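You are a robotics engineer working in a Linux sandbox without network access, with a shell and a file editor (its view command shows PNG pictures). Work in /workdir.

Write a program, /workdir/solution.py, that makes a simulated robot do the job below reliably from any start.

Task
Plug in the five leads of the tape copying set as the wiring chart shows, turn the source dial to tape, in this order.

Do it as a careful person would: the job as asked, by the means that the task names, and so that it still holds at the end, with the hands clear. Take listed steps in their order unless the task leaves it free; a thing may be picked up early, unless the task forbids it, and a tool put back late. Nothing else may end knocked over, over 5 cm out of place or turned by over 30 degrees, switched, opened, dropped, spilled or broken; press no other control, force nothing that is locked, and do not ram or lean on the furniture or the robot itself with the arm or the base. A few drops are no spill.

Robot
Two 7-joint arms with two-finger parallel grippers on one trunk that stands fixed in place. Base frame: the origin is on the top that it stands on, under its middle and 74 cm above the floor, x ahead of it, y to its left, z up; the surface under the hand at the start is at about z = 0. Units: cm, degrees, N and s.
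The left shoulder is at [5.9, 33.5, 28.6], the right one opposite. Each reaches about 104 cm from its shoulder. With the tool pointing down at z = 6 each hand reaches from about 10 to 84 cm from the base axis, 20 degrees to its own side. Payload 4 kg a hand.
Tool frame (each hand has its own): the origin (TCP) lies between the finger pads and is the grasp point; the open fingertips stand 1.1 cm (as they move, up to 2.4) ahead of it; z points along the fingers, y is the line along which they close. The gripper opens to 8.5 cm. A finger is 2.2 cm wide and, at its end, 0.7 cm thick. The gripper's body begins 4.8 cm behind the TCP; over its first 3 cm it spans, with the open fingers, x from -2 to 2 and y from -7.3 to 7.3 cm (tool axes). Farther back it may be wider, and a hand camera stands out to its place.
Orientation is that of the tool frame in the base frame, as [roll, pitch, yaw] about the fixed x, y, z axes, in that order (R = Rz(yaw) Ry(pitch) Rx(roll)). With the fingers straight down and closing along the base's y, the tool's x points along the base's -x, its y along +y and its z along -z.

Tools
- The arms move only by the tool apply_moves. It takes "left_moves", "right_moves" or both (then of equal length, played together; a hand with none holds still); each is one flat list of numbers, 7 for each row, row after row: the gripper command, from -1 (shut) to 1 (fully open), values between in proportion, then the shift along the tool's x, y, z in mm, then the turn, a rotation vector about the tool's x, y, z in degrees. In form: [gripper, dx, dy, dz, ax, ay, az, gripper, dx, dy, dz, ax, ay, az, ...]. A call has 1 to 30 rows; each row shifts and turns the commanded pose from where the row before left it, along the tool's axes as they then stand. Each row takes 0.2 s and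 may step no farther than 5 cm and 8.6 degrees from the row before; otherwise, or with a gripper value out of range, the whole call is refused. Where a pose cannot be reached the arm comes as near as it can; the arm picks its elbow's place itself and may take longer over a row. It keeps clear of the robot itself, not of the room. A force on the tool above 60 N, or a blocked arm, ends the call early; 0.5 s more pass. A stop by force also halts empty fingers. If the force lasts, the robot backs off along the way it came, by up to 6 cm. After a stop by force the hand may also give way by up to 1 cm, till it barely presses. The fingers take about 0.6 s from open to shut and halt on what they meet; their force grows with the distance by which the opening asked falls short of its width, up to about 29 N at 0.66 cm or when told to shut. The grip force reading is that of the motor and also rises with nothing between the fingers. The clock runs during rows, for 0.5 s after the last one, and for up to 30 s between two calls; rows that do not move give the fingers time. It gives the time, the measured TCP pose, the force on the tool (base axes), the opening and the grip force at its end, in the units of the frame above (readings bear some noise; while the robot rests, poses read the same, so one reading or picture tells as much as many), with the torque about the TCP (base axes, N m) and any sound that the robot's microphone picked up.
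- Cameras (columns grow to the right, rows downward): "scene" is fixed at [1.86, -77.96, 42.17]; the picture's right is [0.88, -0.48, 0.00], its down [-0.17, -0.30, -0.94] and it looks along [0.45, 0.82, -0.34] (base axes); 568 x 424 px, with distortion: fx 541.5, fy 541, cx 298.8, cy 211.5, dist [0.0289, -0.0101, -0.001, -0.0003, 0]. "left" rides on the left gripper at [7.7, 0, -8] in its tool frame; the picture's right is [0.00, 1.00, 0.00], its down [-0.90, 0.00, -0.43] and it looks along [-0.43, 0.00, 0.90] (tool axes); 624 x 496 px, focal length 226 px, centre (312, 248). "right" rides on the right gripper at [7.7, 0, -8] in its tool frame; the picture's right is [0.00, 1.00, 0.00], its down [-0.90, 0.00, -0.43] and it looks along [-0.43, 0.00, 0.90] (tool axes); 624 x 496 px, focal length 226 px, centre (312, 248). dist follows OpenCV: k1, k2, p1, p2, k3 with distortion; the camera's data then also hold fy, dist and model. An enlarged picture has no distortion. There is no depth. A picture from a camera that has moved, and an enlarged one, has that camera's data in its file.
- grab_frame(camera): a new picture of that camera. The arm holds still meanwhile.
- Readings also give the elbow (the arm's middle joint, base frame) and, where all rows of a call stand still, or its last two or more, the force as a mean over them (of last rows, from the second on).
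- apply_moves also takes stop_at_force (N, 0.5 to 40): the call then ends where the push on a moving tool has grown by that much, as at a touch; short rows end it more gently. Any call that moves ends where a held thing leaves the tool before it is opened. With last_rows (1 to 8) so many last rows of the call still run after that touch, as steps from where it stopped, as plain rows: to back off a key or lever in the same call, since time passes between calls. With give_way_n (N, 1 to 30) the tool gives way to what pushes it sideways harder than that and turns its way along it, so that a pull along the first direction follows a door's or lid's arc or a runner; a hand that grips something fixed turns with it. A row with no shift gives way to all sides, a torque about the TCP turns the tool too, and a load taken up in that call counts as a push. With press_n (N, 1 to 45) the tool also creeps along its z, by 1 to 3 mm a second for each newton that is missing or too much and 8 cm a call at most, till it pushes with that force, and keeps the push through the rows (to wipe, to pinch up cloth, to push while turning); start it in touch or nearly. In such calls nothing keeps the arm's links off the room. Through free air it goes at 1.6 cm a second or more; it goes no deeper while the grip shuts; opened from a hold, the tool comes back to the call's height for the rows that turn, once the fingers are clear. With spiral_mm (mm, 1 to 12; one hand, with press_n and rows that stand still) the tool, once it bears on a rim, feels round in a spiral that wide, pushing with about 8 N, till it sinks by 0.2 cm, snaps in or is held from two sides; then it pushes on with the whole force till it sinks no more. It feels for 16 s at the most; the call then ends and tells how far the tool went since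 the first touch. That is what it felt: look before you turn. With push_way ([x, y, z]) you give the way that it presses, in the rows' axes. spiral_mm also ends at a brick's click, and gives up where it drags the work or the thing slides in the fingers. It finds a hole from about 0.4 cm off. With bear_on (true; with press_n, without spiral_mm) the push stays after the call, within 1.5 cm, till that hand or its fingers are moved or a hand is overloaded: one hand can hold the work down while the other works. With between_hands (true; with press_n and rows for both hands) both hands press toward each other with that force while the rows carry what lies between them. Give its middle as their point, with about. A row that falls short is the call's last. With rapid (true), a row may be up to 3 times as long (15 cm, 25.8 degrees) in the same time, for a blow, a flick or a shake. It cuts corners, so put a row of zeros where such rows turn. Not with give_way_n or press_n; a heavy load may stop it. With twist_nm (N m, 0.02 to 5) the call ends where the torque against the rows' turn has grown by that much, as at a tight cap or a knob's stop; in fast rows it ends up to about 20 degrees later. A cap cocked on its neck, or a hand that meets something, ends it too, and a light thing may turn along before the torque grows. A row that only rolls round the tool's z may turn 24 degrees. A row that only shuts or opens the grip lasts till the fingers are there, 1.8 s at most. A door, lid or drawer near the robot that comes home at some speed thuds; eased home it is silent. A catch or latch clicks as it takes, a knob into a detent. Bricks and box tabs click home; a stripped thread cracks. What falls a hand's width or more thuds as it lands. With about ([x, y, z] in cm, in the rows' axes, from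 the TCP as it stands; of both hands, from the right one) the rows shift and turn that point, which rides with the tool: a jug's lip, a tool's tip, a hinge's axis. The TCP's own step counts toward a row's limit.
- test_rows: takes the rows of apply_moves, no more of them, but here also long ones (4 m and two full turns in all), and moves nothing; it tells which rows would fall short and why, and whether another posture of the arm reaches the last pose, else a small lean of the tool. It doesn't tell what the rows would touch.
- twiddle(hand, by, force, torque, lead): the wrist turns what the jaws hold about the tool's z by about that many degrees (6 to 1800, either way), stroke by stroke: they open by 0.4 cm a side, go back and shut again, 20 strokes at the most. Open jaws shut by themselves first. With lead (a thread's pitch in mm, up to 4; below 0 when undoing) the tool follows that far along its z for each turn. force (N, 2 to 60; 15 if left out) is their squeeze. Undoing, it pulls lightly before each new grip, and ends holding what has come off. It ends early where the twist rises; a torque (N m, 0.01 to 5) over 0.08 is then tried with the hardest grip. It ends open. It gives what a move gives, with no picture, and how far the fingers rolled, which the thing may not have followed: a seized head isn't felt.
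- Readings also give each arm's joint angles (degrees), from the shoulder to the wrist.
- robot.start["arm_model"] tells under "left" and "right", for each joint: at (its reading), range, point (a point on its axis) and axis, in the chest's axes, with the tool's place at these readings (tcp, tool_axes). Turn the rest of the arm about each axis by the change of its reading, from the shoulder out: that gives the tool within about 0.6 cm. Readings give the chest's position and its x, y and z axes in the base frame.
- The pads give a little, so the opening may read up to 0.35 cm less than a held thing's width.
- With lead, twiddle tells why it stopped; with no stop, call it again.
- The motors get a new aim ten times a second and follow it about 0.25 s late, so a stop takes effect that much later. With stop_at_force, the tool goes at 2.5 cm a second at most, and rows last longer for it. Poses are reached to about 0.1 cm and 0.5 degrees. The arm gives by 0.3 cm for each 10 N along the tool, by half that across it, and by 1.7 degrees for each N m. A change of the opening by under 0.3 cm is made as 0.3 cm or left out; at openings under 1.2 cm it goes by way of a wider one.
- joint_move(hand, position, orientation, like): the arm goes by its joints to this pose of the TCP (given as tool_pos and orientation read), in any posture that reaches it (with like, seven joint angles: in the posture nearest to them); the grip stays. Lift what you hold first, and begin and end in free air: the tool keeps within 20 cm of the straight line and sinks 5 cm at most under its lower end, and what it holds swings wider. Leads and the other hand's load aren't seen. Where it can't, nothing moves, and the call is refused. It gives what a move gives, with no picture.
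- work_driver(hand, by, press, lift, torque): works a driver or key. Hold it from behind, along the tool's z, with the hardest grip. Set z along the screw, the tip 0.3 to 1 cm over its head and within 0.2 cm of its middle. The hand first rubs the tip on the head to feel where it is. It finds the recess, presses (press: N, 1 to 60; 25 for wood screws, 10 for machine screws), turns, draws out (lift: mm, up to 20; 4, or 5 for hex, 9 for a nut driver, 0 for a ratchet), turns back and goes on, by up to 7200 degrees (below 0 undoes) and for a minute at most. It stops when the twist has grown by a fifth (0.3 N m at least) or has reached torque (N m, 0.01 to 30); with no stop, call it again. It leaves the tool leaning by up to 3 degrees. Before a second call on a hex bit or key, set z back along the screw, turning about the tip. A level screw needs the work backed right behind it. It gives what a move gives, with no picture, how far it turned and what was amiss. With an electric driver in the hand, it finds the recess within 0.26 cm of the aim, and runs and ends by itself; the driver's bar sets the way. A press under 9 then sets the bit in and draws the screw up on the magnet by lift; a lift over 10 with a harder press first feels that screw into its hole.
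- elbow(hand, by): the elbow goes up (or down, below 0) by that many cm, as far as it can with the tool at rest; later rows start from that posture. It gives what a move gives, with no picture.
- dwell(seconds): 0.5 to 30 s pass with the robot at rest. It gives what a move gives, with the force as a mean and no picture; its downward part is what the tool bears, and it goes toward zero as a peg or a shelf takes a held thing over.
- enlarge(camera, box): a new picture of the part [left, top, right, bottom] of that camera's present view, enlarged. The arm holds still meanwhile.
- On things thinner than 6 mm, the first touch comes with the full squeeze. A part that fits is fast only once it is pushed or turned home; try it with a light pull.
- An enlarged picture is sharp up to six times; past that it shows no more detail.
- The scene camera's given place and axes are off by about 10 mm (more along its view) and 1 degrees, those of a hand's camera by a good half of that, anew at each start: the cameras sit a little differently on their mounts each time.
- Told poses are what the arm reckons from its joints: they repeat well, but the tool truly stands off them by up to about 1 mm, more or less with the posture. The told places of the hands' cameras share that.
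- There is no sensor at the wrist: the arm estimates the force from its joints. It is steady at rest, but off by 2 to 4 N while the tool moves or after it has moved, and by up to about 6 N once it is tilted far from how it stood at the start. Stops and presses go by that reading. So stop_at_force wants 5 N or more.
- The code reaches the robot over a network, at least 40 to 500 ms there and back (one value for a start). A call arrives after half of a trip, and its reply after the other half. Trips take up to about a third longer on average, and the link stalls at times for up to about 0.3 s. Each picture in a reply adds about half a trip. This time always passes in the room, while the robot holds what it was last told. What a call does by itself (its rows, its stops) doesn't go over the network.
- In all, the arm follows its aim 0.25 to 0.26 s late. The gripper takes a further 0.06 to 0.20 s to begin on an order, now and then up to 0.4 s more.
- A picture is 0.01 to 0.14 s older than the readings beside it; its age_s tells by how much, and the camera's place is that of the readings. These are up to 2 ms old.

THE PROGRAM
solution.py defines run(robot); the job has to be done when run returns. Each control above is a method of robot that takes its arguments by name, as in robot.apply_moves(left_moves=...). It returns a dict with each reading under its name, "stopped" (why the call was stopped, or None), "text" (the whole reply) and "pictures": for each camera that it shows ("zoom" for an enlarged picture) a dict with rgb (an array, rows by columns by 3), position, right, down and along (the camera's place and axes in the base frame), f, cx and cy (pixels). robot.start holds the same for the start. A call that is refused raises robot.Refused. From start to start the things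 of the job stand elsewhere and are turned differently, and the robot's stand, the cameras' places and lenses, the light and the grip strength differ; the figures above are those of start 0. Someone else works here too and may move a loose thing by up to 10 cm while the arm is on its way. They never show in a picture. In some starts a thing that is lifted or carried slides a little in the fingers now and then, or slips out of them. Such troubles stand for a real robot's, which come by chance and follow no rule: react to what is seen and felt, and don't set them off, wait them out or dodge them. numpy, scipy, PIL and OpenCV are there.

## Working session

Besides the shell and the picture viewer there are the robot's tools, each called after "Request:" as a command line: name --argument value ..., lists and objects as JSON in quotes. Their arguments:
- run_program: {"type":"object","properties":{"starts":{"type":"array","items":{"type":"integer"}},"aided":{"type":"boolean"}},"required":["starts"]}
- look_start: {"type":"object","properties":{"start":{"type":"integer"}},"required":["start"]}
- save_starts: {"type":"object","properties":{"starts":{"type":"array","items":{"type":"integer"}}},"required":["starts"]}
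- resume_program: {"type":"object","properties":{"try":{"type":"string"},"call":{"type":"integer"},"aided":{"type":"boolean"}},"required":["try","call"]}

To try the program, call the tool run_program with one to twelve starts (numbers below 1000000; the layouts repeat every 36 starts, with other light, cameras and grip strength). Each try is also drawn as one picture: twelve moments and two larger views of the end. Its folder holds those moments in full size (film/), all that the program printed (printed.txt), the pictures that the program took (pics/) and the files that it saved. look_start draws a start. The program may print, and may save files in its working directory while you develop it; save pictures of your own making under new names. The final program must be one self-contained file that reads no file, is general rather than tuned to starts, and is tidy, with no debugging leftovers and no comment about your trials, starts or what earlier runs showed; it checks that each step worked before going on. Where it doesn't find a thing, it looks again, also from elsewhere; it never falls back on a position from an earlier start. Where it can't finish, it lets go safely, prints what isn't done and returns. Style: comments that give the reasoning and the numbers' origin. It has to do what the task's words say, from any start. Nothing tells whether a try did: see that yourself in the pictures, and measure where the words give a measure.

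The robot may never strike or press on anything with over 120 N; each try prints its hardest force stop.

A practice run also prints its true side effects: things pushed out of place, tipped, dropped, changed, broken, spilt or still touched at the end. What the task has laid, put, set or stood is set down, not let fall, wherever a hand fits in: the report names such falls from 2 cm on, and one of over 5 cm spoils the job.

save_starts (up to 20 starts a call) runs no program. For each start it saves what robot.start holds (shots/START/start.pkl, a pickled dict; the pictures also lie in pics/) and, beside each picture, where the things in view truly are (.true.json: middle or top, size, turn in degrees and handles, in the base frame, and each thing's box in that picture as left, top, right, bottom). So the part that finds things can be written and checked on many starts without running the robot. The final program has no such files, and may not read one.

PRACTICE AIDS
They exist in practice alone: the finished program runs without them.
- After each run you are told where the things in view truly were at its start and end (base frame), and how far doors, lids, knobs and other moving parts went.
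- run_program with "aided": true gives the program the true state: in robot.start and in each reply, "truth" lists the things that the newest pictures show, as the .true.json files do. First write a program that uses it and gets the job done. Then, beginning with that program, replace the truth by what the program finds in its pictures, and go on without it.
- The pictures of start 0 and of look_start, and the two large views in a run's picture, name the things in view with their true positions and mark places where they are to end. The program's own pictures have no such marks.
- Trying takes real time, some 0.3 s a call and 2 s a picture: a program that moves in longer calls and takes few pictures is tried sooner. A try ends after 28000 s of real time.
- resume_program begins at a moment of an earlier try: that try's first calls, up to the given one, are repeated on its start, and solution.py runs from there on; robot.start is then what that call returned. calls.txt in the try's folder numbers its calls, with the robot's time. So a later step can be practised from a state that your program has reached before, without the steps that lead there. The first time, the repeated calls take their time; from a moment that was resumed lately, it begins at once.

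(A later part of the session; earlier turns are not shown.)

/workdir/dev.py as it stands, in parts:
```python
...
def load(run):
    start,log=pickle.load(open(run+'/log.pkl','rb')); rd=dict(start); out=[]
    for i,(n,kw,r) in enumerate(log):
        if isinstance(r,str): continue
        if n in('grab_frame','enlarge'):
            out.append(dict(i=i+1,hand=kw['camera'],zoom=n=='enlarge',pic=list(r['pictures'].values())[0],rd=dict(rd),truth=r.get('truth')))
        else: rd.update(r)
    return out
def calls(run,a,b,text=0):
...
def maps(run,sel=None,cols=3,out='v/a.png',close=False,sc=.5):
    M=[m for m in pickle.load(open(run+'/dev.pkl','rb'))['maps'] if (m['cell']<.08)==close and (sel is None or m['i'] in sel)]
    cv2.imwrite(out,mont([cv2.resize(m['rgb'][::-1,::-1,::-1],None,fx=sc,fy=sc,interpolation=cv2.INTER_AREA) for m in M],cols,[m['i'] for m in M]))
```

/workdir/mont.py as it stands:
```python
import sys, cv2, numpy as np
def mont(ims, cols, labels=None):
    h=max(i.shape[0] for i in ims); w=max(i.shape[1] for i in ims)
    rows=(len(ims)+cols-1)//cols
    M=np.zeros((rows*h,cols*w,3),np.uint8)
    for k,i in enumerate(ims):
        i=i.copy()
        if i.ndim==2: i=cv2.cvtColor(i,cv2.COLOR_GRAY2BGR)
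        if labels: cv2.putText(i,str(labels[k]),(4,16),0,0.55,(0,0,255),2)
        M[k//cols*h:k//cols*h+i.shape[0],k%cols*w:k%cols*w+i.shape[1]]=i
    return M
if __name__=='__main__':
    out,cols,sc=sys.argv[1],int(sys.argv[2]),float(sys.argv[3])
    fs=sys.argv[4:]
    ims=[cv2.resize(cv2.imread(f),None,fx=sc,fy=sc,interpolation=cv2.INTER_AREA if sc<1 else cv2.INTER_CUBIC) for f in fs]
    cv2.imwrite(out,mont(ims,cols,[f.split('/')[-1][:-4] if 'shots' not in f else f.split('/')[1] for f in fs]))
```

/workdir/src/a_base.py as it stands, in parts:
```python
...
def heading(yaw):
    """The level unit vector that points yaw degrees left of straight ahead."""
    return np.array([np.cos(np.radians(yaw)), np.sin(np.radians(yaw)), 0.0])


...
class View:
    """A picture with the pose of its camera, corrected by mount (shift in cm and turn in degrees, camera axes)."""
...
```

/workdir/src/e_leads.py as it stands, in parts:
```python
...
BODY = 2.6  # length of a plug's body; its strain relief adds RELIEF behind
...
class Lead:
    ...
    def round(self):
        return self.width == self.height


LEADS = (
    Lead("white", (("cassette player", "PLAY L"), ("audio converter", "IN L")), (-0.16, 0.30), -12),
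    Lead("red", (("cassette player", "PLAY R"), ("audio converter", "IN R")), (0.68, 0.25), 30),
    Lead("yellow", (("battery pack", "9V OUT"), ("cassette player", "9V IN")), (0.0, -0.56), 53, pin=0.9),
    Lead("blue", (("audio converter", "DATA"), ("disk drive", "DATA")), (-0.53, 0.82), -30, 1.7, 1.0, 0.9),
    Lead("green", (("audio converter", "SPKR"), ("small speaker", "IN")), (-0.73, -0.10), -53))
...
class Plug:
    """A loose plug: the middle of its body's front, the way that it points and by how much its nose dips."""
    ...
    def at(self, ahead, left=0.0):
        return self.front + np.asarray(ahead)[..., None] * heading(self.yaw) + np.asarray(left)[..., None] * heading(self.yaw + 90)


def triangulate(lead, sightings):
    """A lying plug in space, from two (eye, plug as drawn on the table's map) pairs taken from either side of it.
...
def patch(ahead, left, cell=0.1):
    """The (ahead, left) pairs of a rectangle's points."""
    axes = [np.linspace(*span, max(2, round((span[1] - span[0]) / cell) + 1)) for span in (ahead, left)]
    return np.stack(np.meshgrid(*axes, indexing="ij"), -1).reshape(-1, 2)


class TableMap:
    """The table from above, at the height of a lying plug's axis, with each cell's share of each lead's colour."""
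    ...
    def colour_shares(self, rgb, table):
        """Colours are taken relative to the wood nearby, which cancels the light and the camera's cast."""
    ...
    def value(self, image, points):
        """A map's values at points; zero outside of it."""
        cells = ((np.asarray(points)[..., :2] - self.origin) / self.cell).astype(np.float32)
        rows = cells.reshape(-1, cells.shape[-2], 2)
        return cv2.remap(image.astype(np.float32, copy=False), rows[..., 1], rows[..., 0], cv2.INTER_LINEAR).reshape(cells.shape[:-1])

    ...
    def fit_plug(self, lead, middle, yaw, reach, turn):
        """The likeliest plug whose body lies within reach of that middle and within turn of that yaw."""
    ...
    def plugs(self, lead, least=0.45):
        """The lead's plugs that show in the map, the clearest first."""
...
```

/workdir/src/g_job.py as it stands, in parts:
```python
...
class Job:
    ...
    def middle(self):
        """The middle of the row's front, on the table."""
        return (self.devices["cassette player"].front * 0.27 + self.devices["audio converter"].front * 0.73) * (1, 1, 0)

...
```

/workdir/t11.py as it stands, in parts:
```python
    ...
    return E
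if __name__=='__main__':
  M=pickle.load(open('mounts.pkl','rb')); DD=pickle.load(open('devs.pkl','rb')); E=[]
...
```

View /workdir/v/a.png

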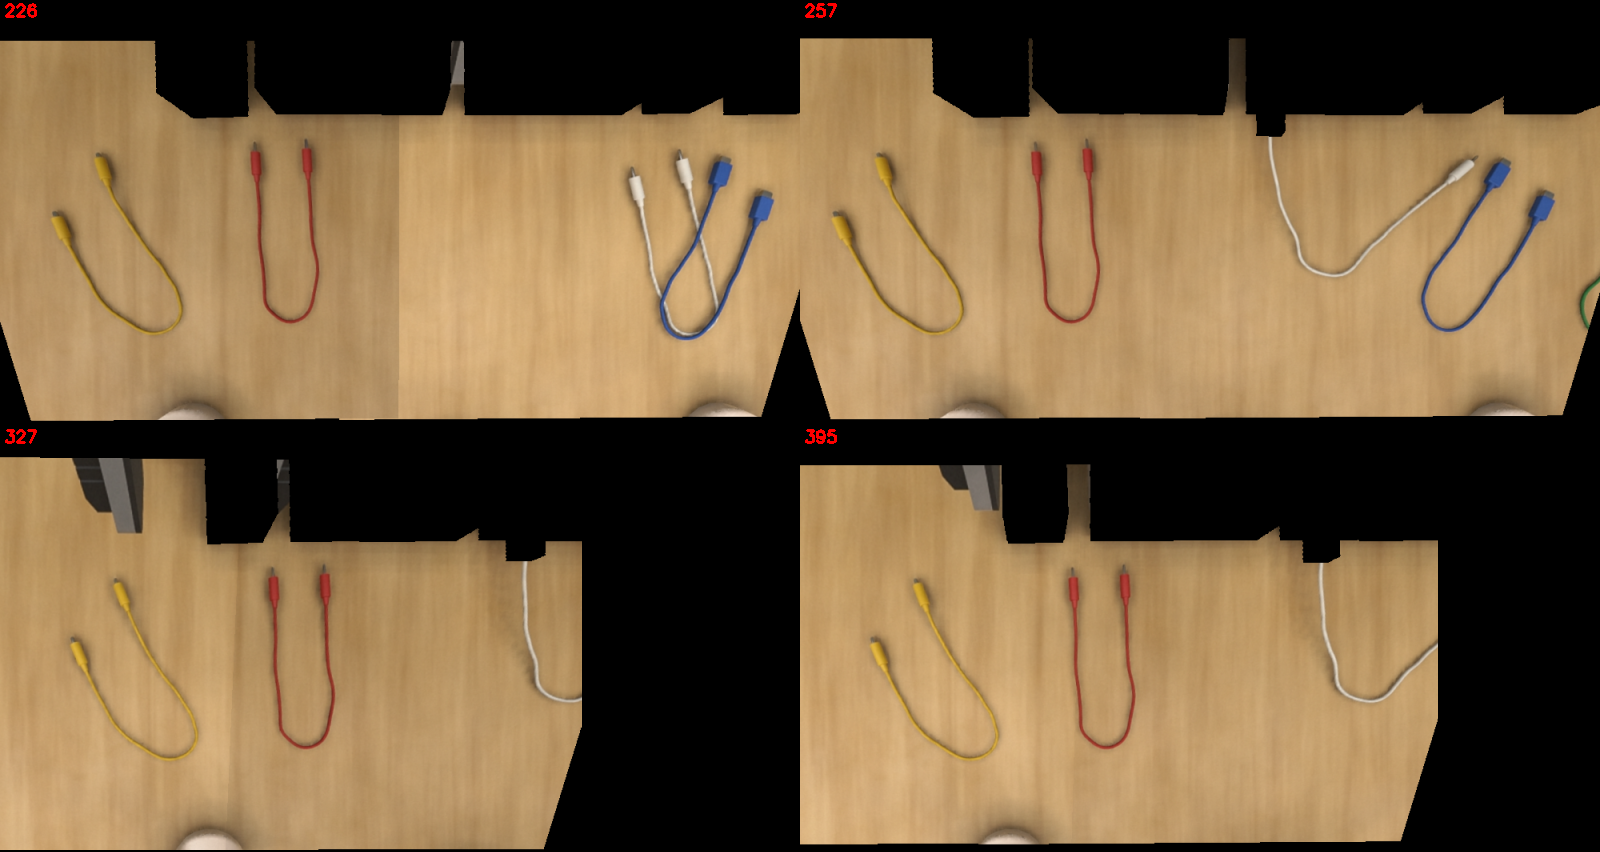

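```bash
cd /workdir && cat > t24.py <<'EOF'
from dev import *
import sys
note=lambda *a:None
def remap(m):
    t=TableMap([],m['x'],m['y'],m['cell'])
    t.rgb=m['rgb']; t.open=m['rgb'].sum(-1)>0
    t.share={k:np.where(t.open,v,0).astype(np.float32) for k,v in t.colour_shares(t.rgb,t.open).items()}
    return t
def tint_at(t,p):
    pts=p.at(*patch((-2.3,-.3),(-.35,.35)).T); ring=np.concatenate([p.at(*patch((-2.3,-.3),(s*1.6,s*1.5)[::1 if s<0 else -1]).T) for s in(1,-1)])
    a=np.array([np.median(t.value(t.rgb[...,c],pts)) for c in range(3)]); b=np.array([np.median(t.value(t.rgb[...,c],ring)) for c in range(3)])
    r=np.log((a+4)/(b+4)); return np.r_[r[[0,2]]-r[1],r[1]], np.log(b[[0,2]]/b[1])
if __name__=='__main__':
  for run in sorted(glob.glob('runs/028_*'))+sorted(glob.glob('runs/023_*')):
    M=[m for m in pickle.load(open(run+'/dev.pkl','rb'))['maps'] if m['cell']>.08]
    t=remap(M[0]); print(run[5:],end=' ')
    for lead in LEADS:
        ps=t.plugs(lead,0.3)
        print(lead.colour[0],[round(p.likeness,2) for p in ps],end=' ')
    ps=t.plugs(LEADS[0],.3)
    print('| white',*[tint_at(t,p)[0] for p in ps[:1]],'wood',tint_at(t,ps[0])[1])
EOF
python3 t24.py
```

```text
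028_start1 w [0.62, 0.62, 0.59, 0.58] r [0.88, 0.84] y [0.89, 0.87] b [0.81, 0.77] g [0.91, 0.91] | white [-0.09  0.17  1.23] wood [ 0.23 -0.28]
028_start13 w [0.69, 0.67] r [0.93, 0.9] y [0.88, 0.84] b [0.86, 0.83] g [0.91, 0.91] | white [-0.17  0.31  0.39] wood [ 0.18 -0.31]
028_start19 w [0.54, 0.52, 0.51, 0.41, 0.32] r [0.89, 0.85] y [0.91, 0.87, 0.48] b [0.9, 0.84] g [0.91, 0.91] | white [-0.21  0.38  0.26] wood [ 0.22 -0.42]
028_start2 w [0.64, 0.62] r [0.87, 0.82] y [0.92, 0.9, 0.49] b [0.91, 0.87] g [0.92, 0.91] | white [-0.17  0.32  0.37] wood [ 0.25 -0.41]
028_start20 w [0.69, 0.67] r [0.89, 0.87] y [0.9, 0.89] b [0.86, 0.8] g [0.91, 0.91] | white [-0.17  0.29  0.33] wood [ 0.25 -0.4 ]
028_start26 w [0.74, 0.71] r [0.9, 0.88] y [0.85, 0.78] b [0.87, 0.82] g [0.92, 0.92] | white [-0.07  0.27  0.07] wood [ 0.07 -0.28]
028_start29 w [0.69, 0.68] r [0.88, 0.85] y [0.9, 0.89] b [0.84, 0.79] g [0.91, 0.91] | white [-0.17  0.3   0.37] wood [ 0.16 -0.3 ]
028_start3 w [0.7, 0.67] r [0.93, 0.9] y [0.9, 0.88] b [0.9, 0.85] g [0.91, 0.91] | white [-0.16  0.31  0.32] wood [ 0.19 -0.38]
028_start34 w [0.66, 0.63] r [0.9, 0.87] y [0.89, 0.88] b [0.86, 0.8] g [0.92, 0.92] | white [-0.17  0.32  0.33] wood [ 0.23 -0.39]
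028_start5 w [0.72, 0.72] r [0.91, 0.86] y [0.9, 0.88] b [0.9, 0.87] g [0.89, 0.88] | white [-0.14  0.27  0.22] wood [ 0.18 -0.31]
028_start7 w [0.69, 0.69] r [0.84, 0.8] y [0.89, 0.88] b [0.87, 0.81] g [0.92, 0.91] | white [-0.16  0.32  0.33] wood [ 0.18 -0.42]
028_start9 w [0.74, 0.73] r [0.9, 0.87] y [0.9, 0.87] b [0.92, 0.91] g [0.91, 0.91] | white [-0.16  0.28  0.36] wood [ 0.13 -0.26]
023_start15 w [0.69, 0.67] r [0.91, 0.88] y [0.9, 0.85] b [0.87, 0.83] g [0.92, 0.92] | white [-0.17  0.31  0.34] wood [ 0.14 -0.34]
023_start22 w [0.68, 0.67] r [0.85, 0.83] y [0.91, 0.89] b [0.85, 0.79] g [0.92, 0.92] | white [-0.18  0.32  0.31] wood [ 0.24 -0.44]
023_start8 w [0.72, 0.66, 0.59] r [0.87, 0.83] y [0.9, 0.85] b [0.86, 0.82] g [0.92, 0.92] | white [-0.15  0.28  0.26] wood [ 0.11 -0.29]
```

```bash
cd /workdir && cat > t25.py <<'EOF'
from t24 import *
crops=[];labels=[];low=[]
for run in sorted(glob.glob('runs/028_*'))+['runs/023_start8']:
    M=[m for m in pickle.load(open(run+'/dev.pkl','rb'))['maps'] if m['cell']>.08]
    if run.endswith('028_start1'): M=M[:8]
    M=M[:24]
    seen=[]
    for m in M:
        t=remap(m)
        for lead in LEADS:
            n=sum(l not in m['plugged'][d] for d,l in lead.ends)
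            ps=t.plugs(lead,0.42)
            for k,p in enumerate(ps):
                odd = k>=n or p.front[0]<13 or p.likeness<(.6 if lead.colour=='white' else .7)
                if odd and not any(c==lead.colour and np.linalg.norm(f-p.front)<3 for c,f in seen):
                    seen.append((lead.colour,p.front))
                    c=((p.at(-1.3)[:2]-t.origin)/t.cell).astype(int)
                    im=np.pad(t.rgb,((50,50),(50,50),(0,0)))[c[0]:c[0]+100,c[1]:c[1]+100][::-1,::-1,::-1]
                    crops.append(cv2.resize(im,None,fx=1.6,fy=1.6)); labels.append(f"{run[14:]} {lead.colour[0]}{k}/{n} {p.likeness:.2f}")
print(len(crops))
cv2.imwrite('v/a.png',mont(crops[:88],11,labels[:88]))
EOF
time python3 t25.py
```

```text
Traceback (most recent call last):
  File "/workdir/t25.py", line 19, in <module>
    crops.append(cv2.resize(im,None,fx=1.6,fy=1.6)); labels.append(f"{run[14:]} {lead.colour[0]}{k}/{n} {p.likeness:.2f}")
                 ~~~~~~~~~~^^^^^^^^^^^^^^^^^^^^^^^
cv2.error: OpenCV(4.12.0) /io/opencv/modules/imgproc/src/resize.cpp:4208: error: (-215:Assertion failed) !ssize.empty() in function 'resize'


real	0m20.461s
user	0m20.241s
sys	0m1.235s
```

View /workdir/v/a.png

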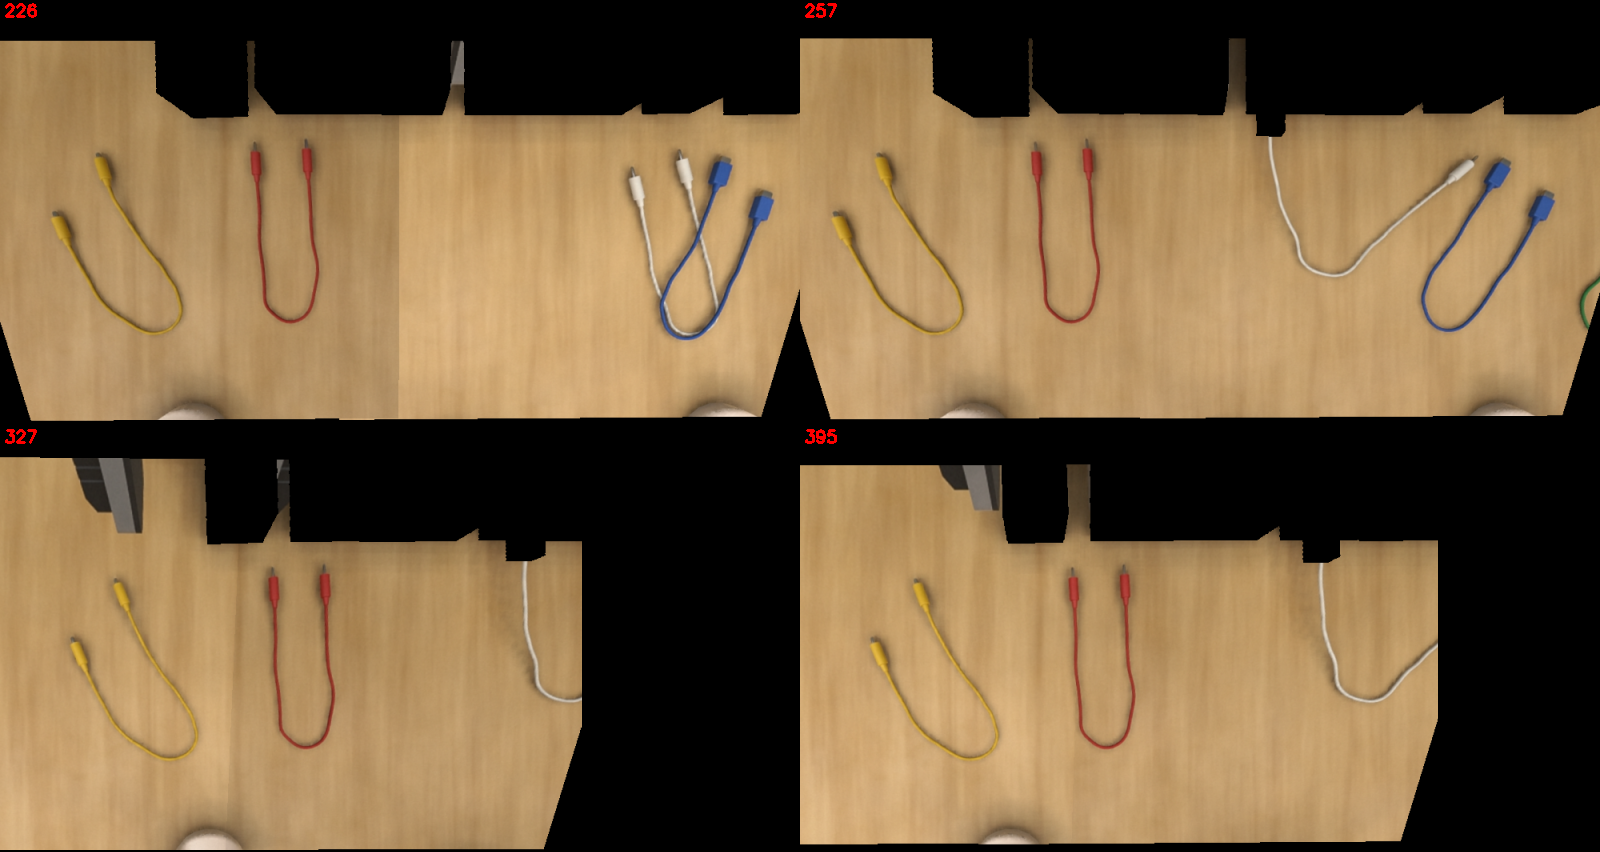

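```bash
cd /workdir && sed -i 's|c=((p.at(-1.3)\[:2\]-t.origin)/t.cell).astype(int)|c=((p.at(-1.3)[:2]-t.origin)/t.cell).astype(int).clip(0,np.array(t.rgb.shape[:2])-1)|' t25.py && time python3 t25.py
```

```text
82
real	3m33.459s
user	3m27.679s
sys	0m13.272s
```

View /workdir/v/a.png

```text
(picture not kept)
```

```bash
cd /workdir && cat > t26.py <<'EOF'
from t24 import *
crops=[];labels=[]
for s in (1,19,2,3,7,26,9,20):
    run=f'runs/028_start{s}'
    M=pickle.load(open(run+'/dev.pkl','rb'))['maps']
    t=remap([m for m in M if m['cell']>.08][1])
    for p in [p for p in t.plugs(LEADS[0],.4) if p.front[0]>14][:1]:
        c=((p.at(-1.3)[:2]-t.origin)/t.cell).astype(int)
        cut=lambda im: cv2.resize(im[c[0]-40:c[0]+40,c[1]-25:c[1]+25],None,fx=4,fy=4,interpolation=cv2.INTER_NEAREST)
        a=cut(t.rgb[...,::-1].copy()); b=cut(cv2.cvtColor((t.share['white']*255).astype(np.uint8),cv2.COLOR_GRAY2BGR))
        q=(((p.at(np.array([0,0,-2.6,-2.6]),np.array([.6,-.6,-.6,.6]))[:,:2]-t.origin)/t.cell-c+(40,25)+.5)*4)[:,::-1].astype(np.int32)
        for im in(a,b): cv2.polylines(im,[q],True,(0,0,255),1)
        crops.append(np.vstack([a[::-1,::-1],b[::-1,::-1]])); labels.append(f'{s} {p.likeness:.2f}')
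cv2.imwrite('v/a.png',mont(crops,8,labels))
EOF
python3 t26.py
```

```text
(no output)
```

View /workdir/v/a.png

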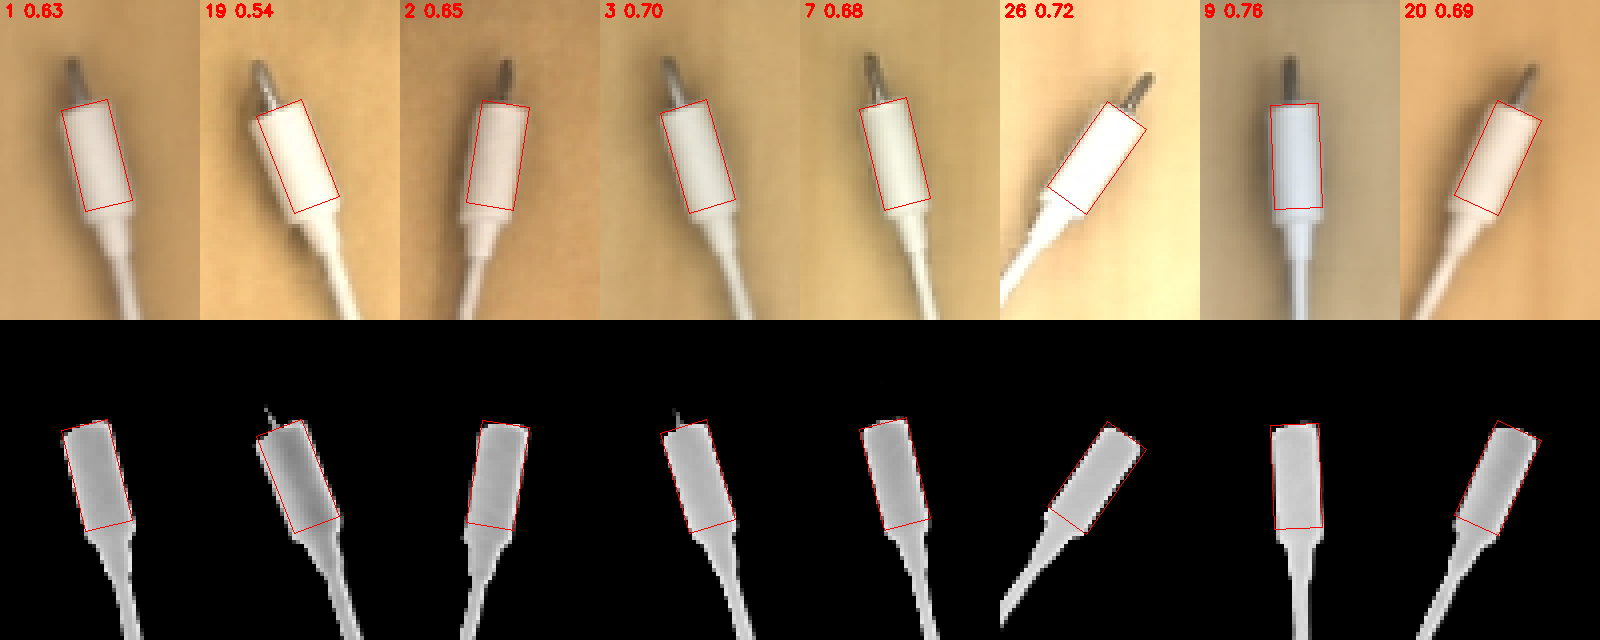

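```bash
cd /workdir && python3 - <<'EOF'
from dev import *
start,log=pickle.load(open('runs/028_start9/log.pkl','rb'))
for i,(n,kw,r) in enumerate(log):
    if not isinstance(r,str) and r.get('stopped') and 'stop_at_force' not in kw: print(i+1,n,r['stopped'][:200]); k=i+1
calls('runs/028_start9',k-6,k+3)
for s in (1,2,3,5,7,13,19,20,26,29,34):
    start,log=pickle.load(open(f'runs/028_start{s}/log.pkl','rb'))
    print(s,[(i+1,r['stopped'][30:70]) for i,(n,kw,r) in enumerate(log) if not isinstance(r,str) and r.get('stopped') and 'stop_at_force' not in kw], {str(r.get('heard')) for n,kw,r in log if not isinstance(r,str)})
EOF
for s in 3 7; do grep -B4 -A1 -E "askew|slipped" runs/028_start$s/notes.txt | cut -c1-120; done; for s in 1 2 3 5 7 9 13 19 20 26 29 34; do echo $s $(grep " held " runs/028_start$s/notes.txt | awk '{print $3}') '|' $(grep "pushed" runs/028_start$s/notes.txt | awk '{print $4 ($6!="0.06"?"@"$6:"")}'); done
```

```text
355    step [ 0.56 -0.01  0.02] [-20.4, 0.0, -0.2]  
356    step [ 0.99 -0.04  0.06] [-19.6, 1.1, 1.2]  
357    step [ 1.34 -0.    0.05] [-19.2, 0.7, 0.5]  
358    step [ 1.8  -0.25  0.08] [-1.4, 2.3, -0.9]  stopped in row 1 (right hand): the held thing left the tool; the comm
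358 TROUBLE next_plug the white plug slipped out of the fingers
364 PLAN right white ('audio converter', 'IN L') 9 cost 0.2
--
648 stereo [ 40.16 -44.03   0.74] dip 7.1 apart 40 [0.96, 0.96]
648 plug [ 41.35 -44.52   0.58] yaw -22 dip 7
653 picked gap 1.20 high -0.00 grip 28.0
655 held -0.68 gap 1.20
655 TROUBLE next_plug the green plug sits askew in the fingers
662 PLAN left green ('audio converter', 'SPKR') 9 cost 0.3
622 stereo [ 33.57 -39.61   0.91] dip 2.9 apart 38 [0.93, 0.94]
622 plug [ 33.97 -40.85   0.91] yaw -72 dip 0
627 picked gap 1.15 high -0.07 grip 27.8
629 held -0.84 gap 1.15
629 TROUBLE next_plug the green plug sits askew in the fingers
639 PLAN right green ('small speaker', 'IN') 6 cost 0.9
1 -0.22 -0.30 -0.37 -0.42 -0.32 -0.12 -0.24 -0.12 -0.08 | 0.15 0.55 0.32 0.15 0.08 -0.06 0.03 0.29 0.30
2 0.04 -0.10 -0.25 -0.16 0.01 -0.08 0.02 -0.11 -0.08 -0.12 | 0.26 0.26 0.52 -0.05 0.38 0.38 0.31 -0.08 -0.10 -0.39
3 -0.54 0.09 [ 0.15 -0.29 -0.63 -0.17 -0.28 -0.22 -0.06 -0.68 -0.33 -0.13 | 1.47 0.74@0.26 1.10 -0.46 0.46 0.54 0.05 -0.05 0.08 0.56 0.51 0.57
5 -0.13 -0.55 0.01 -0.09 -0.16 -0.39 -0.15 -0.15 -0.05 -0.10 | 0.52 1.53 0.63@0.26 0.41 0.29 0.01 -0.17 1.00 0.24@0.26 0.36 0.31 0.44
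7 0.07 -0.18 -0.10 -0.26 -0.15 -0.00 -0.05 -0.13 -0.15 -0.84 -0.32 | 0.28 -0.02 -0.18 0.13 0.23 0.14 -0.24 0.82 0.44@0.26 0.51 0.63
9 -0.14 -0.54 -0.28 -0.15 -0.41 -0.27 0.07 -0.46 -0.26 -0.18 | -0.02 1.79 0.44@0.26 0.54 0.49 0.65 0.02 0.25 1.35 0.90@0.26 0.27 0.51
13 -0.22 -0.29 -0.44 -0.56 -0.13 0.05 -0.40 -0.45 -0.03 -0.24 | 0.71 0.61 0.76 0.96 0.55 -0.21 0.33 0.31 0.32 0.66
19 -0.25 -0.18 -0.37 -0.09 -0.25 -0.24 -0.16 -0.20 -0.17 -0.24 | 0.50 0.51 0.72 0.67 0.46 0.72 0.71@0.26 0.55 0.61 0.30 0.71
20 -0.15 -0.23 -0.34 -0.29 -0.21 -0.32 -0.18 -0.13 -0.20 -0.28 | 0.11 0.79 0.85 0.85 0.59 0.09 0.53 0.48 0.75 0.56
26 -0.49 0.04 -0.07 -0.07 -0.32 -0.06 0.09 0.13 -0.07 -0.19 | 1.74 0.98@0.26 -0.06 0.40 0.45 0.73 -0.20 0.48 -0.01 -0.00 -0.04
29 -0.17 -0.01 -0.12 -0.20 -0.24 -0.15 -0.22 -0.08 -0.23 -0.04 | 0.47 0.27 0.08 0.38 0.53 0.56 0.06 0.46 0.38 -0.02
34 -0.37 -0.31 -0.35 -0.24 -0.03 -0.04 -0.09 0.06 -0.17 -0.37 | 0.29 0.76 0.75 0.81 0.29 0.32 0.45 0.23 0.83 0.20Traceback (most recent call last):
  File "<stdin>", line 5, in <module>
NameError: name 'k' is not defined. Did you mean: 'kw'?
```

```bash
cd /workdir && python3 - <<'EOF'
from dev import *
start,log=pickle.load(open('runs/028_start9/log.pkl','rb'))
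for i,(n,kw,r) in enumerate(log):
    if not isinstance(r,str) and r.get('stopped') and ('60' in r['stopped'] or 'above' in r['stopped']): print(i+1,n,r['stopped'][:300]); calls('runs/028_start9',i-5,i+4)
import collections
C=collections.Counter()
for s in (1,2,3,5,7,9,13,19,20,26,29,34):
    start,log=pickle.load(open(f'runs/028_start{s}/log.pkl','rb'))
    for n,kw,r in log:
        if not isinstance(r,str):
            if r.get('stopped'): C[__import__('re').sub(r'[0-9.]+|left|right','',r['stopped'])[:110]]+=1
            if r.get('heard'): C['heard '+str(r['heard'])]+=1
print(*C.items(),sep='\n')
calls('runs/028_start3',343,360)
EOF
sed -n '/^3[2-6][0-9] /p' runs/028_start3/notes.txt | cut -c1-110
```

```text
214 apply_moves stopped in row 12 (right hand): the force on the tool passed its limit at 60 N (the readings are from after the stop); the commanded pose is now the measured one
208 310.3 r 5 sum [-18.  52. -14.]  [38.6, -17.34, 14.14] [-180.0, 20.0, 144.6] F [1.2, 0.6, -0.9] gap 8.47 0.1  
211 313.8 r 10 sum [-53. -28.  64.]  [42.62, -22.1, 9.36] [179.8, 10.1, 175.6] F [-0.5, 0.0, 1.2] gap 8.47 0.2  
212 315.8 r 2 sum [0. 0. 0.]  [42.62, -22.11, 9.41] [179.8, 10.2, 175.6] F [-0.3, -0.2, 0.8] gap 0.0 34.6  
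213 318.1 r 4 sum [ 7. -0. 39.] {'stop_at_force': 10} [42.67, -22.2, 5.45] [-179.8, 10.0, 175.6] F [-1.1, 0.0, 1.6] gap 0.0 34.9  
214 321.2 r 29 sum [-59.   0.  10.] {'stop_at_force': 24} [44.51, -22.32, 5.54] [-179.8, 9.7, 175.8] F [0.4, -0.2, 0.1] gap 0.0 34.7  stopped in row 12 (right hand): the forc
215 322.4 r 2 sum [  5.   0. -41.]  [43.3, -22.25, 9.53] [-179.9, 10.3, 175.8] F [1.1, 0.9, -0.2] gap 0.0 34.3  
217 324.8 r 7 sum [-2. -5.  1.]  [43.45, -22.69, 9.46] [180.0, 9.7, 175.3] F [1.5, 0.9, 1.3] gap 0.0 34.9  
('stopped in row  ( hand): the force on the tool changed by as much as was asked; the commanded pose now lies on', 222)
('heard snap', 119)
('heard click, click', 11)
('stopped in row  ( hand): the held thing  the tool; the commanded pose is now the measured one', 1)
('stopped in row  ( hand): the force on the tool passed its limit at  N (the readings are from after the stop); ', 1)
343 737.6 r 2 sum [0. 0. 0.]  [34.2, -7.45, 2.77] [-180.0, 14.4, 110.9] F [0.6, 0.2, -1.6] gap 1.2 28.0  
344 745.6 r 15 sum [ 47. 113. -50.] {'stop_at_force': 9.0} [36.37, 6.0, 7.35] [179.8, -0.2, -179.8] F [0.9, 0.3, -2.5] gap 1.2 28.1  
346 750.2 r 9 sum [-62.  -0.  20.] {'stop_at_force': 9.0} [42.83, 5.94, 5.81] [-179.6, 9.1, -179.9] F [0.5, 0.8, -2.0] gap 1.2 27.8  
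347 751.3 r 1 sum [-3.  0.  1.]  [43.04, 5.94, 5.77] [179.7, 8.8, 180.0] F [0.9, 1.5, -1.6] gap 1.2 27.5  
348 754.4 r 18 sum [-34.   0.   5.] {'stop_at_force': 15} [43.91, 6.01, 5.75] [179.6, 8.4, -179.6] F [0.6, 1.1, -0.7] gap 1.2 27.7  stopped in row 11 (right hand): the forc
349 755.5 r 1 sum [-3.  0.  1.]  [43.9, 6.02, 5.77] [179.8, 8.5, 180.0] F [-4.4, 0.1, 0.4] gap 1.2 27.6  
350 756.5 r 1 sum [-3. -0.  0.]  [43.91, 6.02, 5.74] [179.7, 8.5, -179.8] F [-8.3, 0.0, 0.5] gap 1.2 27.6  
351 757.7 r 1 sum [-3. -0.  0.]  [43.92, 6.02, 5.76] [179.9, 8.1, -179.7] F [-13.8, -0.8, 1.6] gap 1.2 27.4  
352 758.8 r 1 sum [-3. -0.  0.]  [43.94, 6.03, 5.78] [-180.0, 7.7, -179.6] F [-19.0, -1.7, 2.9] gap 1.2 27.8  
353 759.9 r 1 sum [-3. -1. -0.]  [44.01, 6.03, 5.72] [180.0, 7.4, -179.5] F [-19.8, -0.3, 1.8] gap 1.2 27.9  
354 761.0 r 1 sum [-3. -0. -0.]  [44.25, 6.03, 5.75] [180.0, 7.3, -179.4] F [-19.6, -0.1, 0.9] gap 1.2 27.4  
355 762.0 r 1 sum [-3. -0.  0.]  [44.47, 6.01, 5.77] [180.0, 7.2, -179.3] F [-20.4, 0.0, -0.2] gap 1.2 27.5  
356 763.1 r 1 sum [-3. -0.  1.]  [44.9, 5.98, 5.81] [179.9, 7.3, -179.4] F [-19.6, 1.1, 1.2] gap 1.15 27.7  
357 764.2 r 1 sum [-3.  1.  0.]  [45.25, 6.02, 5.8] [180.0, 7.3, -179.5] F [-19.2, 0.7, 0.5] gap 1.15 27.4  
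358 765.9 r 1 sum [-3.  0.  1.]  [45.71, 5.76, 5.83] [-179.9, 7.4, -179.9] F [-1.4, 2.3, -0.9] gap 0.0 22.6  stopped in row 1 (right hand): the held 
359 767.4 r 2 sum [0. 0. 0.]  [45.7, 5.77, 5.82] [-179.9, 7.5, -179.8] F [-0.9, 2.7, -2.1] gap 1.0 0.1  
360 768.7 r 2 sum [ -8.  -0. -59.]  [45.69, 5.78, 11.85] [-179.9, 7.6, -179.8] F [1.3, 1.8, -2.9] gap 1.0 0.1  
321 PLAN right white ('audio converter', 'IN L') 9 cost 0.8
332 socket audio converter IN L [47.15  5.97  3.68] yaw 0.1 pattern 0.0 like 0.78 share 1.00
338 stereo [34.53 -8.26  0.85] dip -5.1 apart 40 [0.6, 0.66]
338 plug [35.   -9.47  0.82] yaw -69 dip -5
343 picked gap 1.20 high 0.06 grip 28.0
345 held 0.09 gap 1.20
348 pushed short 1.10 higher 0.06 [0.6, 1.1, -0.7] False
349    step [-0.01  0.01  0.02] [-4.4, 0.1, 0.4]  
350    step [ 0.    0.01 -0.01] [-8.3, 0.0, 0.5]  
351    step [0.01 0.01 0.01] [-13.8, -0.8, 1.6]  
352    step [0.03 0.02 0.03] [-19.0, -1.7, 2.9]  
353    step [ 0.1   0.02 -0.03] [-19.8, -0.3, 1.8]  
354    step [0.34 0.02 0.  ] [-19.6, -0.1, 0.9]  
355    step [ 0.56 -0.01  0.02] [-20.4, 0.0, -0.2]  
356    step [ 0.99 -0.04  0.06] [-19.6, 1.1, 1.2]  
357    step [ 1.34 -0.    0.05] [-19.2, 0.7, 0.5]  
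358    step [ 1.8  -0.25  0.08] [-1.4, 2.3, -0.9]  stopped in row 1 (right hand): the held thing left the tool
358 TROUBLE next_plug the white plug slipped out of the fingers
364 PLAN right white ('audio converter', 'IN L') 9 cost 0.2
```

```bash
cd /workdir && python3 - <<'EOF'
from dev import *
ims=[];lab=[]
for s,idx in ((7,(622,629)),(3,(648,655)),(3,(338,345)),(9,None),(26,None)):
    run=f'runs/028_start{s}'
    N=[l.split() for l in open(run+'/notes.txt')]
    if idx is None:
        h=[int(w[0]) for w in N if w[1]=='held' and float(w[2])<-.45][0]; idx=(h-7,h)
    L=[l for l in load(run) if l['zoom'] and idx[0]-5<=l['i']<=idx[1]][-3:]
    print(s,[' '.join(w) for w in N if w[0].isdigit() and idx[0]<=int(w[0])<=idx[1]],[np.round(l['pic']['position'],1) for l in L[:2]])
    for l in L: ims.append(cv2.resize(l['pic']['rgb'][...,::-1],None,fx=.5,fy=.5,interpolation=cv2.INTER_AREA)); lab.append(f"{s}:{l['i']}")
cv2.imwrite('v/a.png',mont(ims,6,lab))
EOF
```

```text
7 ['622 stereo [ 33.57 -39.61 0.91] dip 2.9 apart 38 [0.93, 0.94]', '622 plug [ 33.97 -40.85 0.91] yaw -72 dip 0', '627 picked gap 1.15 high -0.07 grip 27.8', '629 held -0.84 gap 1.15', '629 TROUBLE next_plug the green plug sits askew in the fingers'] [array([ 38.8, -27.5,  23.9]), array([ 21.6, -33.7,  24. ])]
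3 ['648 stereo [ 40.16 -44.03 0.74] dip 7.1 apart 40 [0.96, 0.96]', '648 plug [ 41.35 -44.52 0.58] yaw -22 dip 7', '653 picked gap 1.20 high -0.00 grip 28.0', '655 held -0.68 gap 1.20', '655 TROUBLE next_plug the green plug sits askew in the fingers'] [array([ 41.4, -33.6,  27.1]), array([ 33.7, -52. ,  27.2])]
3 ['338 stereo [34.53 -8.26 0.85] dip -5.1 apart 40 [0.6, 0.66]', '338 plug [35. -9.47 0.82] yaw -69 dip -5', '343 picked gap 1.20 high 0.06 grip 28.0', '345 held 0.09 gap 1.20'] [array([42.7, -1.5, 27.1]), array([24.3, -9.2, 27. ])]
9 ['348 stereo [ 39.35 -15.91 0.9 ] dip -2.0 apart 42 [0.72, 0.73]', '348 plug [ 40.42 -16.64 0.9 ] yaw -34 dip -0', '353 picked gap 1.16 high -0.03 grip 42.8', '355 held -0.54 gap 1.16'] [array([42.8, -6. , 27.2]), array([ 31.4, -22.5,  27.1])]
26 ['289 stereo [39.24 2.01 0.95] dip -0.0 apart 44 [0.71, 0.7]', '289 plug [40.49 1.67 0.95] yaw -15 dip -0', '294 picked gap 1.21 high -0.00 grip 41.8', '296 held -0.49 gap 1.21'] [array([39. , 12.5, 27.1]), array([33.9, -6.9, 27.3])]
```

View /workdir/v/a.png

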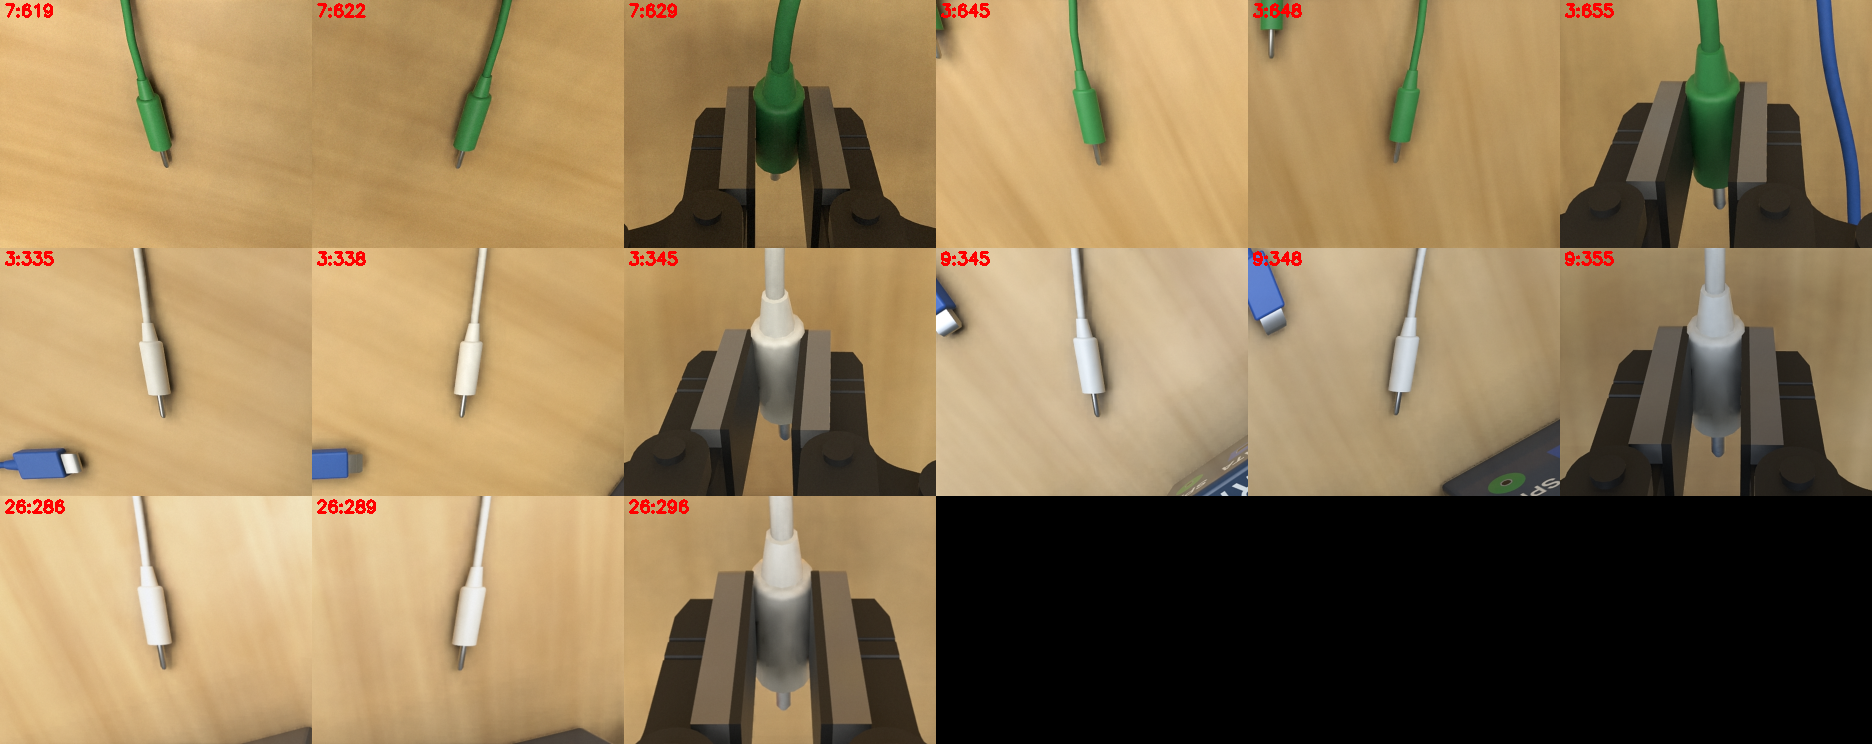

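```bash
cd /workdir && cat > t27.py <<'EOF'
from dev import *
import re,sys
OUT=[]
def note(*a): OUT.append(a)
def events(run):
    N=[l for l in open(run+'/notes.txt')]
    L=[l for l in load(run) if l['zoom']]; mounts=pickle.load(open(run+'/dev.pkl','rb'))['mounts']; col=None
    for k,l in enumerate(N):
        m=re.search(r'(PLAN \w+|ASIDE|RELAY) (\w+)',l)
        if m: col=m.group(2)
        if ' stereo ' in l:
            i=int(l.split()[0]); f=np.array(re.search(r'\[(.*?)\]',N[k+1]).group(1).split(),float); yaw=float(N[k+1].split('yaw')[1].split()[0])
            held=[float(x.split()[2]) for x in N[k+2:k+4] if ' held ' in x]
            two=[x for x in L if x['i']<=i][-2:]
            yield dict(run=run,i=i,col=col,front=f,yaw=yaw,hand=two[0]['hand'],pics=[x['pic'] for x in two],mount=mounts[two[0]['hand']],held=held[0] if held else None)
def stereo(e):
    lead=[l for l in LEADS if l.colour==e['col']][0]; plug=Plug(lead,e['front'],e['yaw']); middle=plug.at(-BODY/2); S=[]
    for pic in e['pics']:
        view=View(pic,e['mount'])
        t=TableMap([view],middle[0]+np.array([-9,9]),middle[1]+np.array([-9,9]),.05,(),lead.height/2)
        slope=abs((view.eye-middle)@heading(plug.yaw+90))/view.eye[2]
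        width=lead.width*np.hypot(1,slope) if lead.round else lead.width+lead.height*slope
        S.append((view.eye,t.fit_plug(dataclasses.replace(lead,width=width),middle,plug.yaw,.6,24)))
    p=triangulate(lead,S); o=OUT[-1]
    return p,o[1][2],float(o[2].split()[1]),min(o[4])
if __name__=='__main__':
    E=[e for run in sorted(glob.glob('runs/028_*')) for e in events(run)]
    pickle.dump(E,open('v/events.pkl','wb'))
    for run in sorted({e['run'] for e in E}):
        print(run[14:],end=': ')
        for e in E:
            if e['run']==run:
                l=[x for x in open(run+'/notes.txt') if x.startswith(f"{e['i']} stereo")][0]
                z=re.search(r'\[(.*?)\]',l).group(1).split()[2]
                print(f"{e['col'][0]}{e['hand'][0].upper()}{float(z)*100:.0f}/{float(l.split('dip')[1].split()[0]):.0f}",end=' ')
        print()
EOF
python3 t27.py
```

```text
1: gR64/-1 yL59/-0 wL75/-0 rL67/-1 rL65/-0 yL82/6 yL61/-1 bR51/-0 bR53/-0 gR80/6 gR72/-2 
13: gR73/0 gR63/-0 yL59/-0 rL66/-1 wL79/-1 wL81/-0 rL82/7 rL69/-1 yR74/2 yR86/5 bL64/1 bL71/-0 gR70/-1 gR73/3 
19: gR62/-1 yL89/-2 yL83/-1 yL82/-2 yL80/-1 wL76/-0 bR46/2 wR61/0 rR60/-2 rR66/-1 yL74/-1 yL91/4 bL85/7 bL61/0 gR57/0 gR74/4 
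2: gR71/-1 yL70/-0 wR73/-0 wR69/-1 rL71/-1 rR66/-0 yL87/9 yL66/-1 bL56/-0 bL60/-0 gR74/7 gR64/-1 gR66/-1 
20: gR61/-0 yL65/-0 wR67/-1 wR63/-0 rR54/0 rR58/0 yL81/7 yL70/-2 bL54/-0 bL61/-0 gR84/8 gL76/-0 
26: gR71/-1 yL85/-2 wL95/-0 wR90/-0 rL83/-1 rR73/-1 yL95/7 yL79/-2 bL61/1 bL70/-0 gR87/7 gL85/-1 
29: gR66/-0 yL60/-0 wR72/-0 wR86/-1 rR67/-1 rR68/-1 yL81/8 yL61/-0 bL61/-2 bR50/1 gR76/7 gR67/-1 
3: gR60/-1 yL73/-0 rL76/-1 wL91/-1 wR85/-5 wR72/-1 rL88/7 rR68/-1 yL73/-1 yL82/5 bL63/1 bL63/1 gR74/7 gL101/13 gL85/-1 
34: gR44/-1 yL83/-0 wR63/-1 wR72/-2 rR52/-1 rR63/0 yL95/6 yL77/-2 bL75/-1 bL71/0 gR65/6 gR60/-2 
5: gR71/-1 gR69/-1 yL70/-1 wL88/1 wL91/-1 rR65/-1 rL71/-0 yL82/6 yR66/-1 bL67/-0 bR64/-2 gR74/-1 gR81/3 
7: gR56/-0 yL73/-1 wL84/-1 wR59/-1 rL70/-0 rR59/-0 yL78/7 yL67/-0 bL59/-1 bL69/-0 gR60/-2 gL91/3 gR77/9 
9: gR66/-0 yL86/-1 wR78/-0 wR90/-2 bR52/0 rR67/-1 rR75/-0 yL95/6 yL79/-2 bL69/0 bR95/4 gR84/6 gR72/-1 gR69/-1 
```

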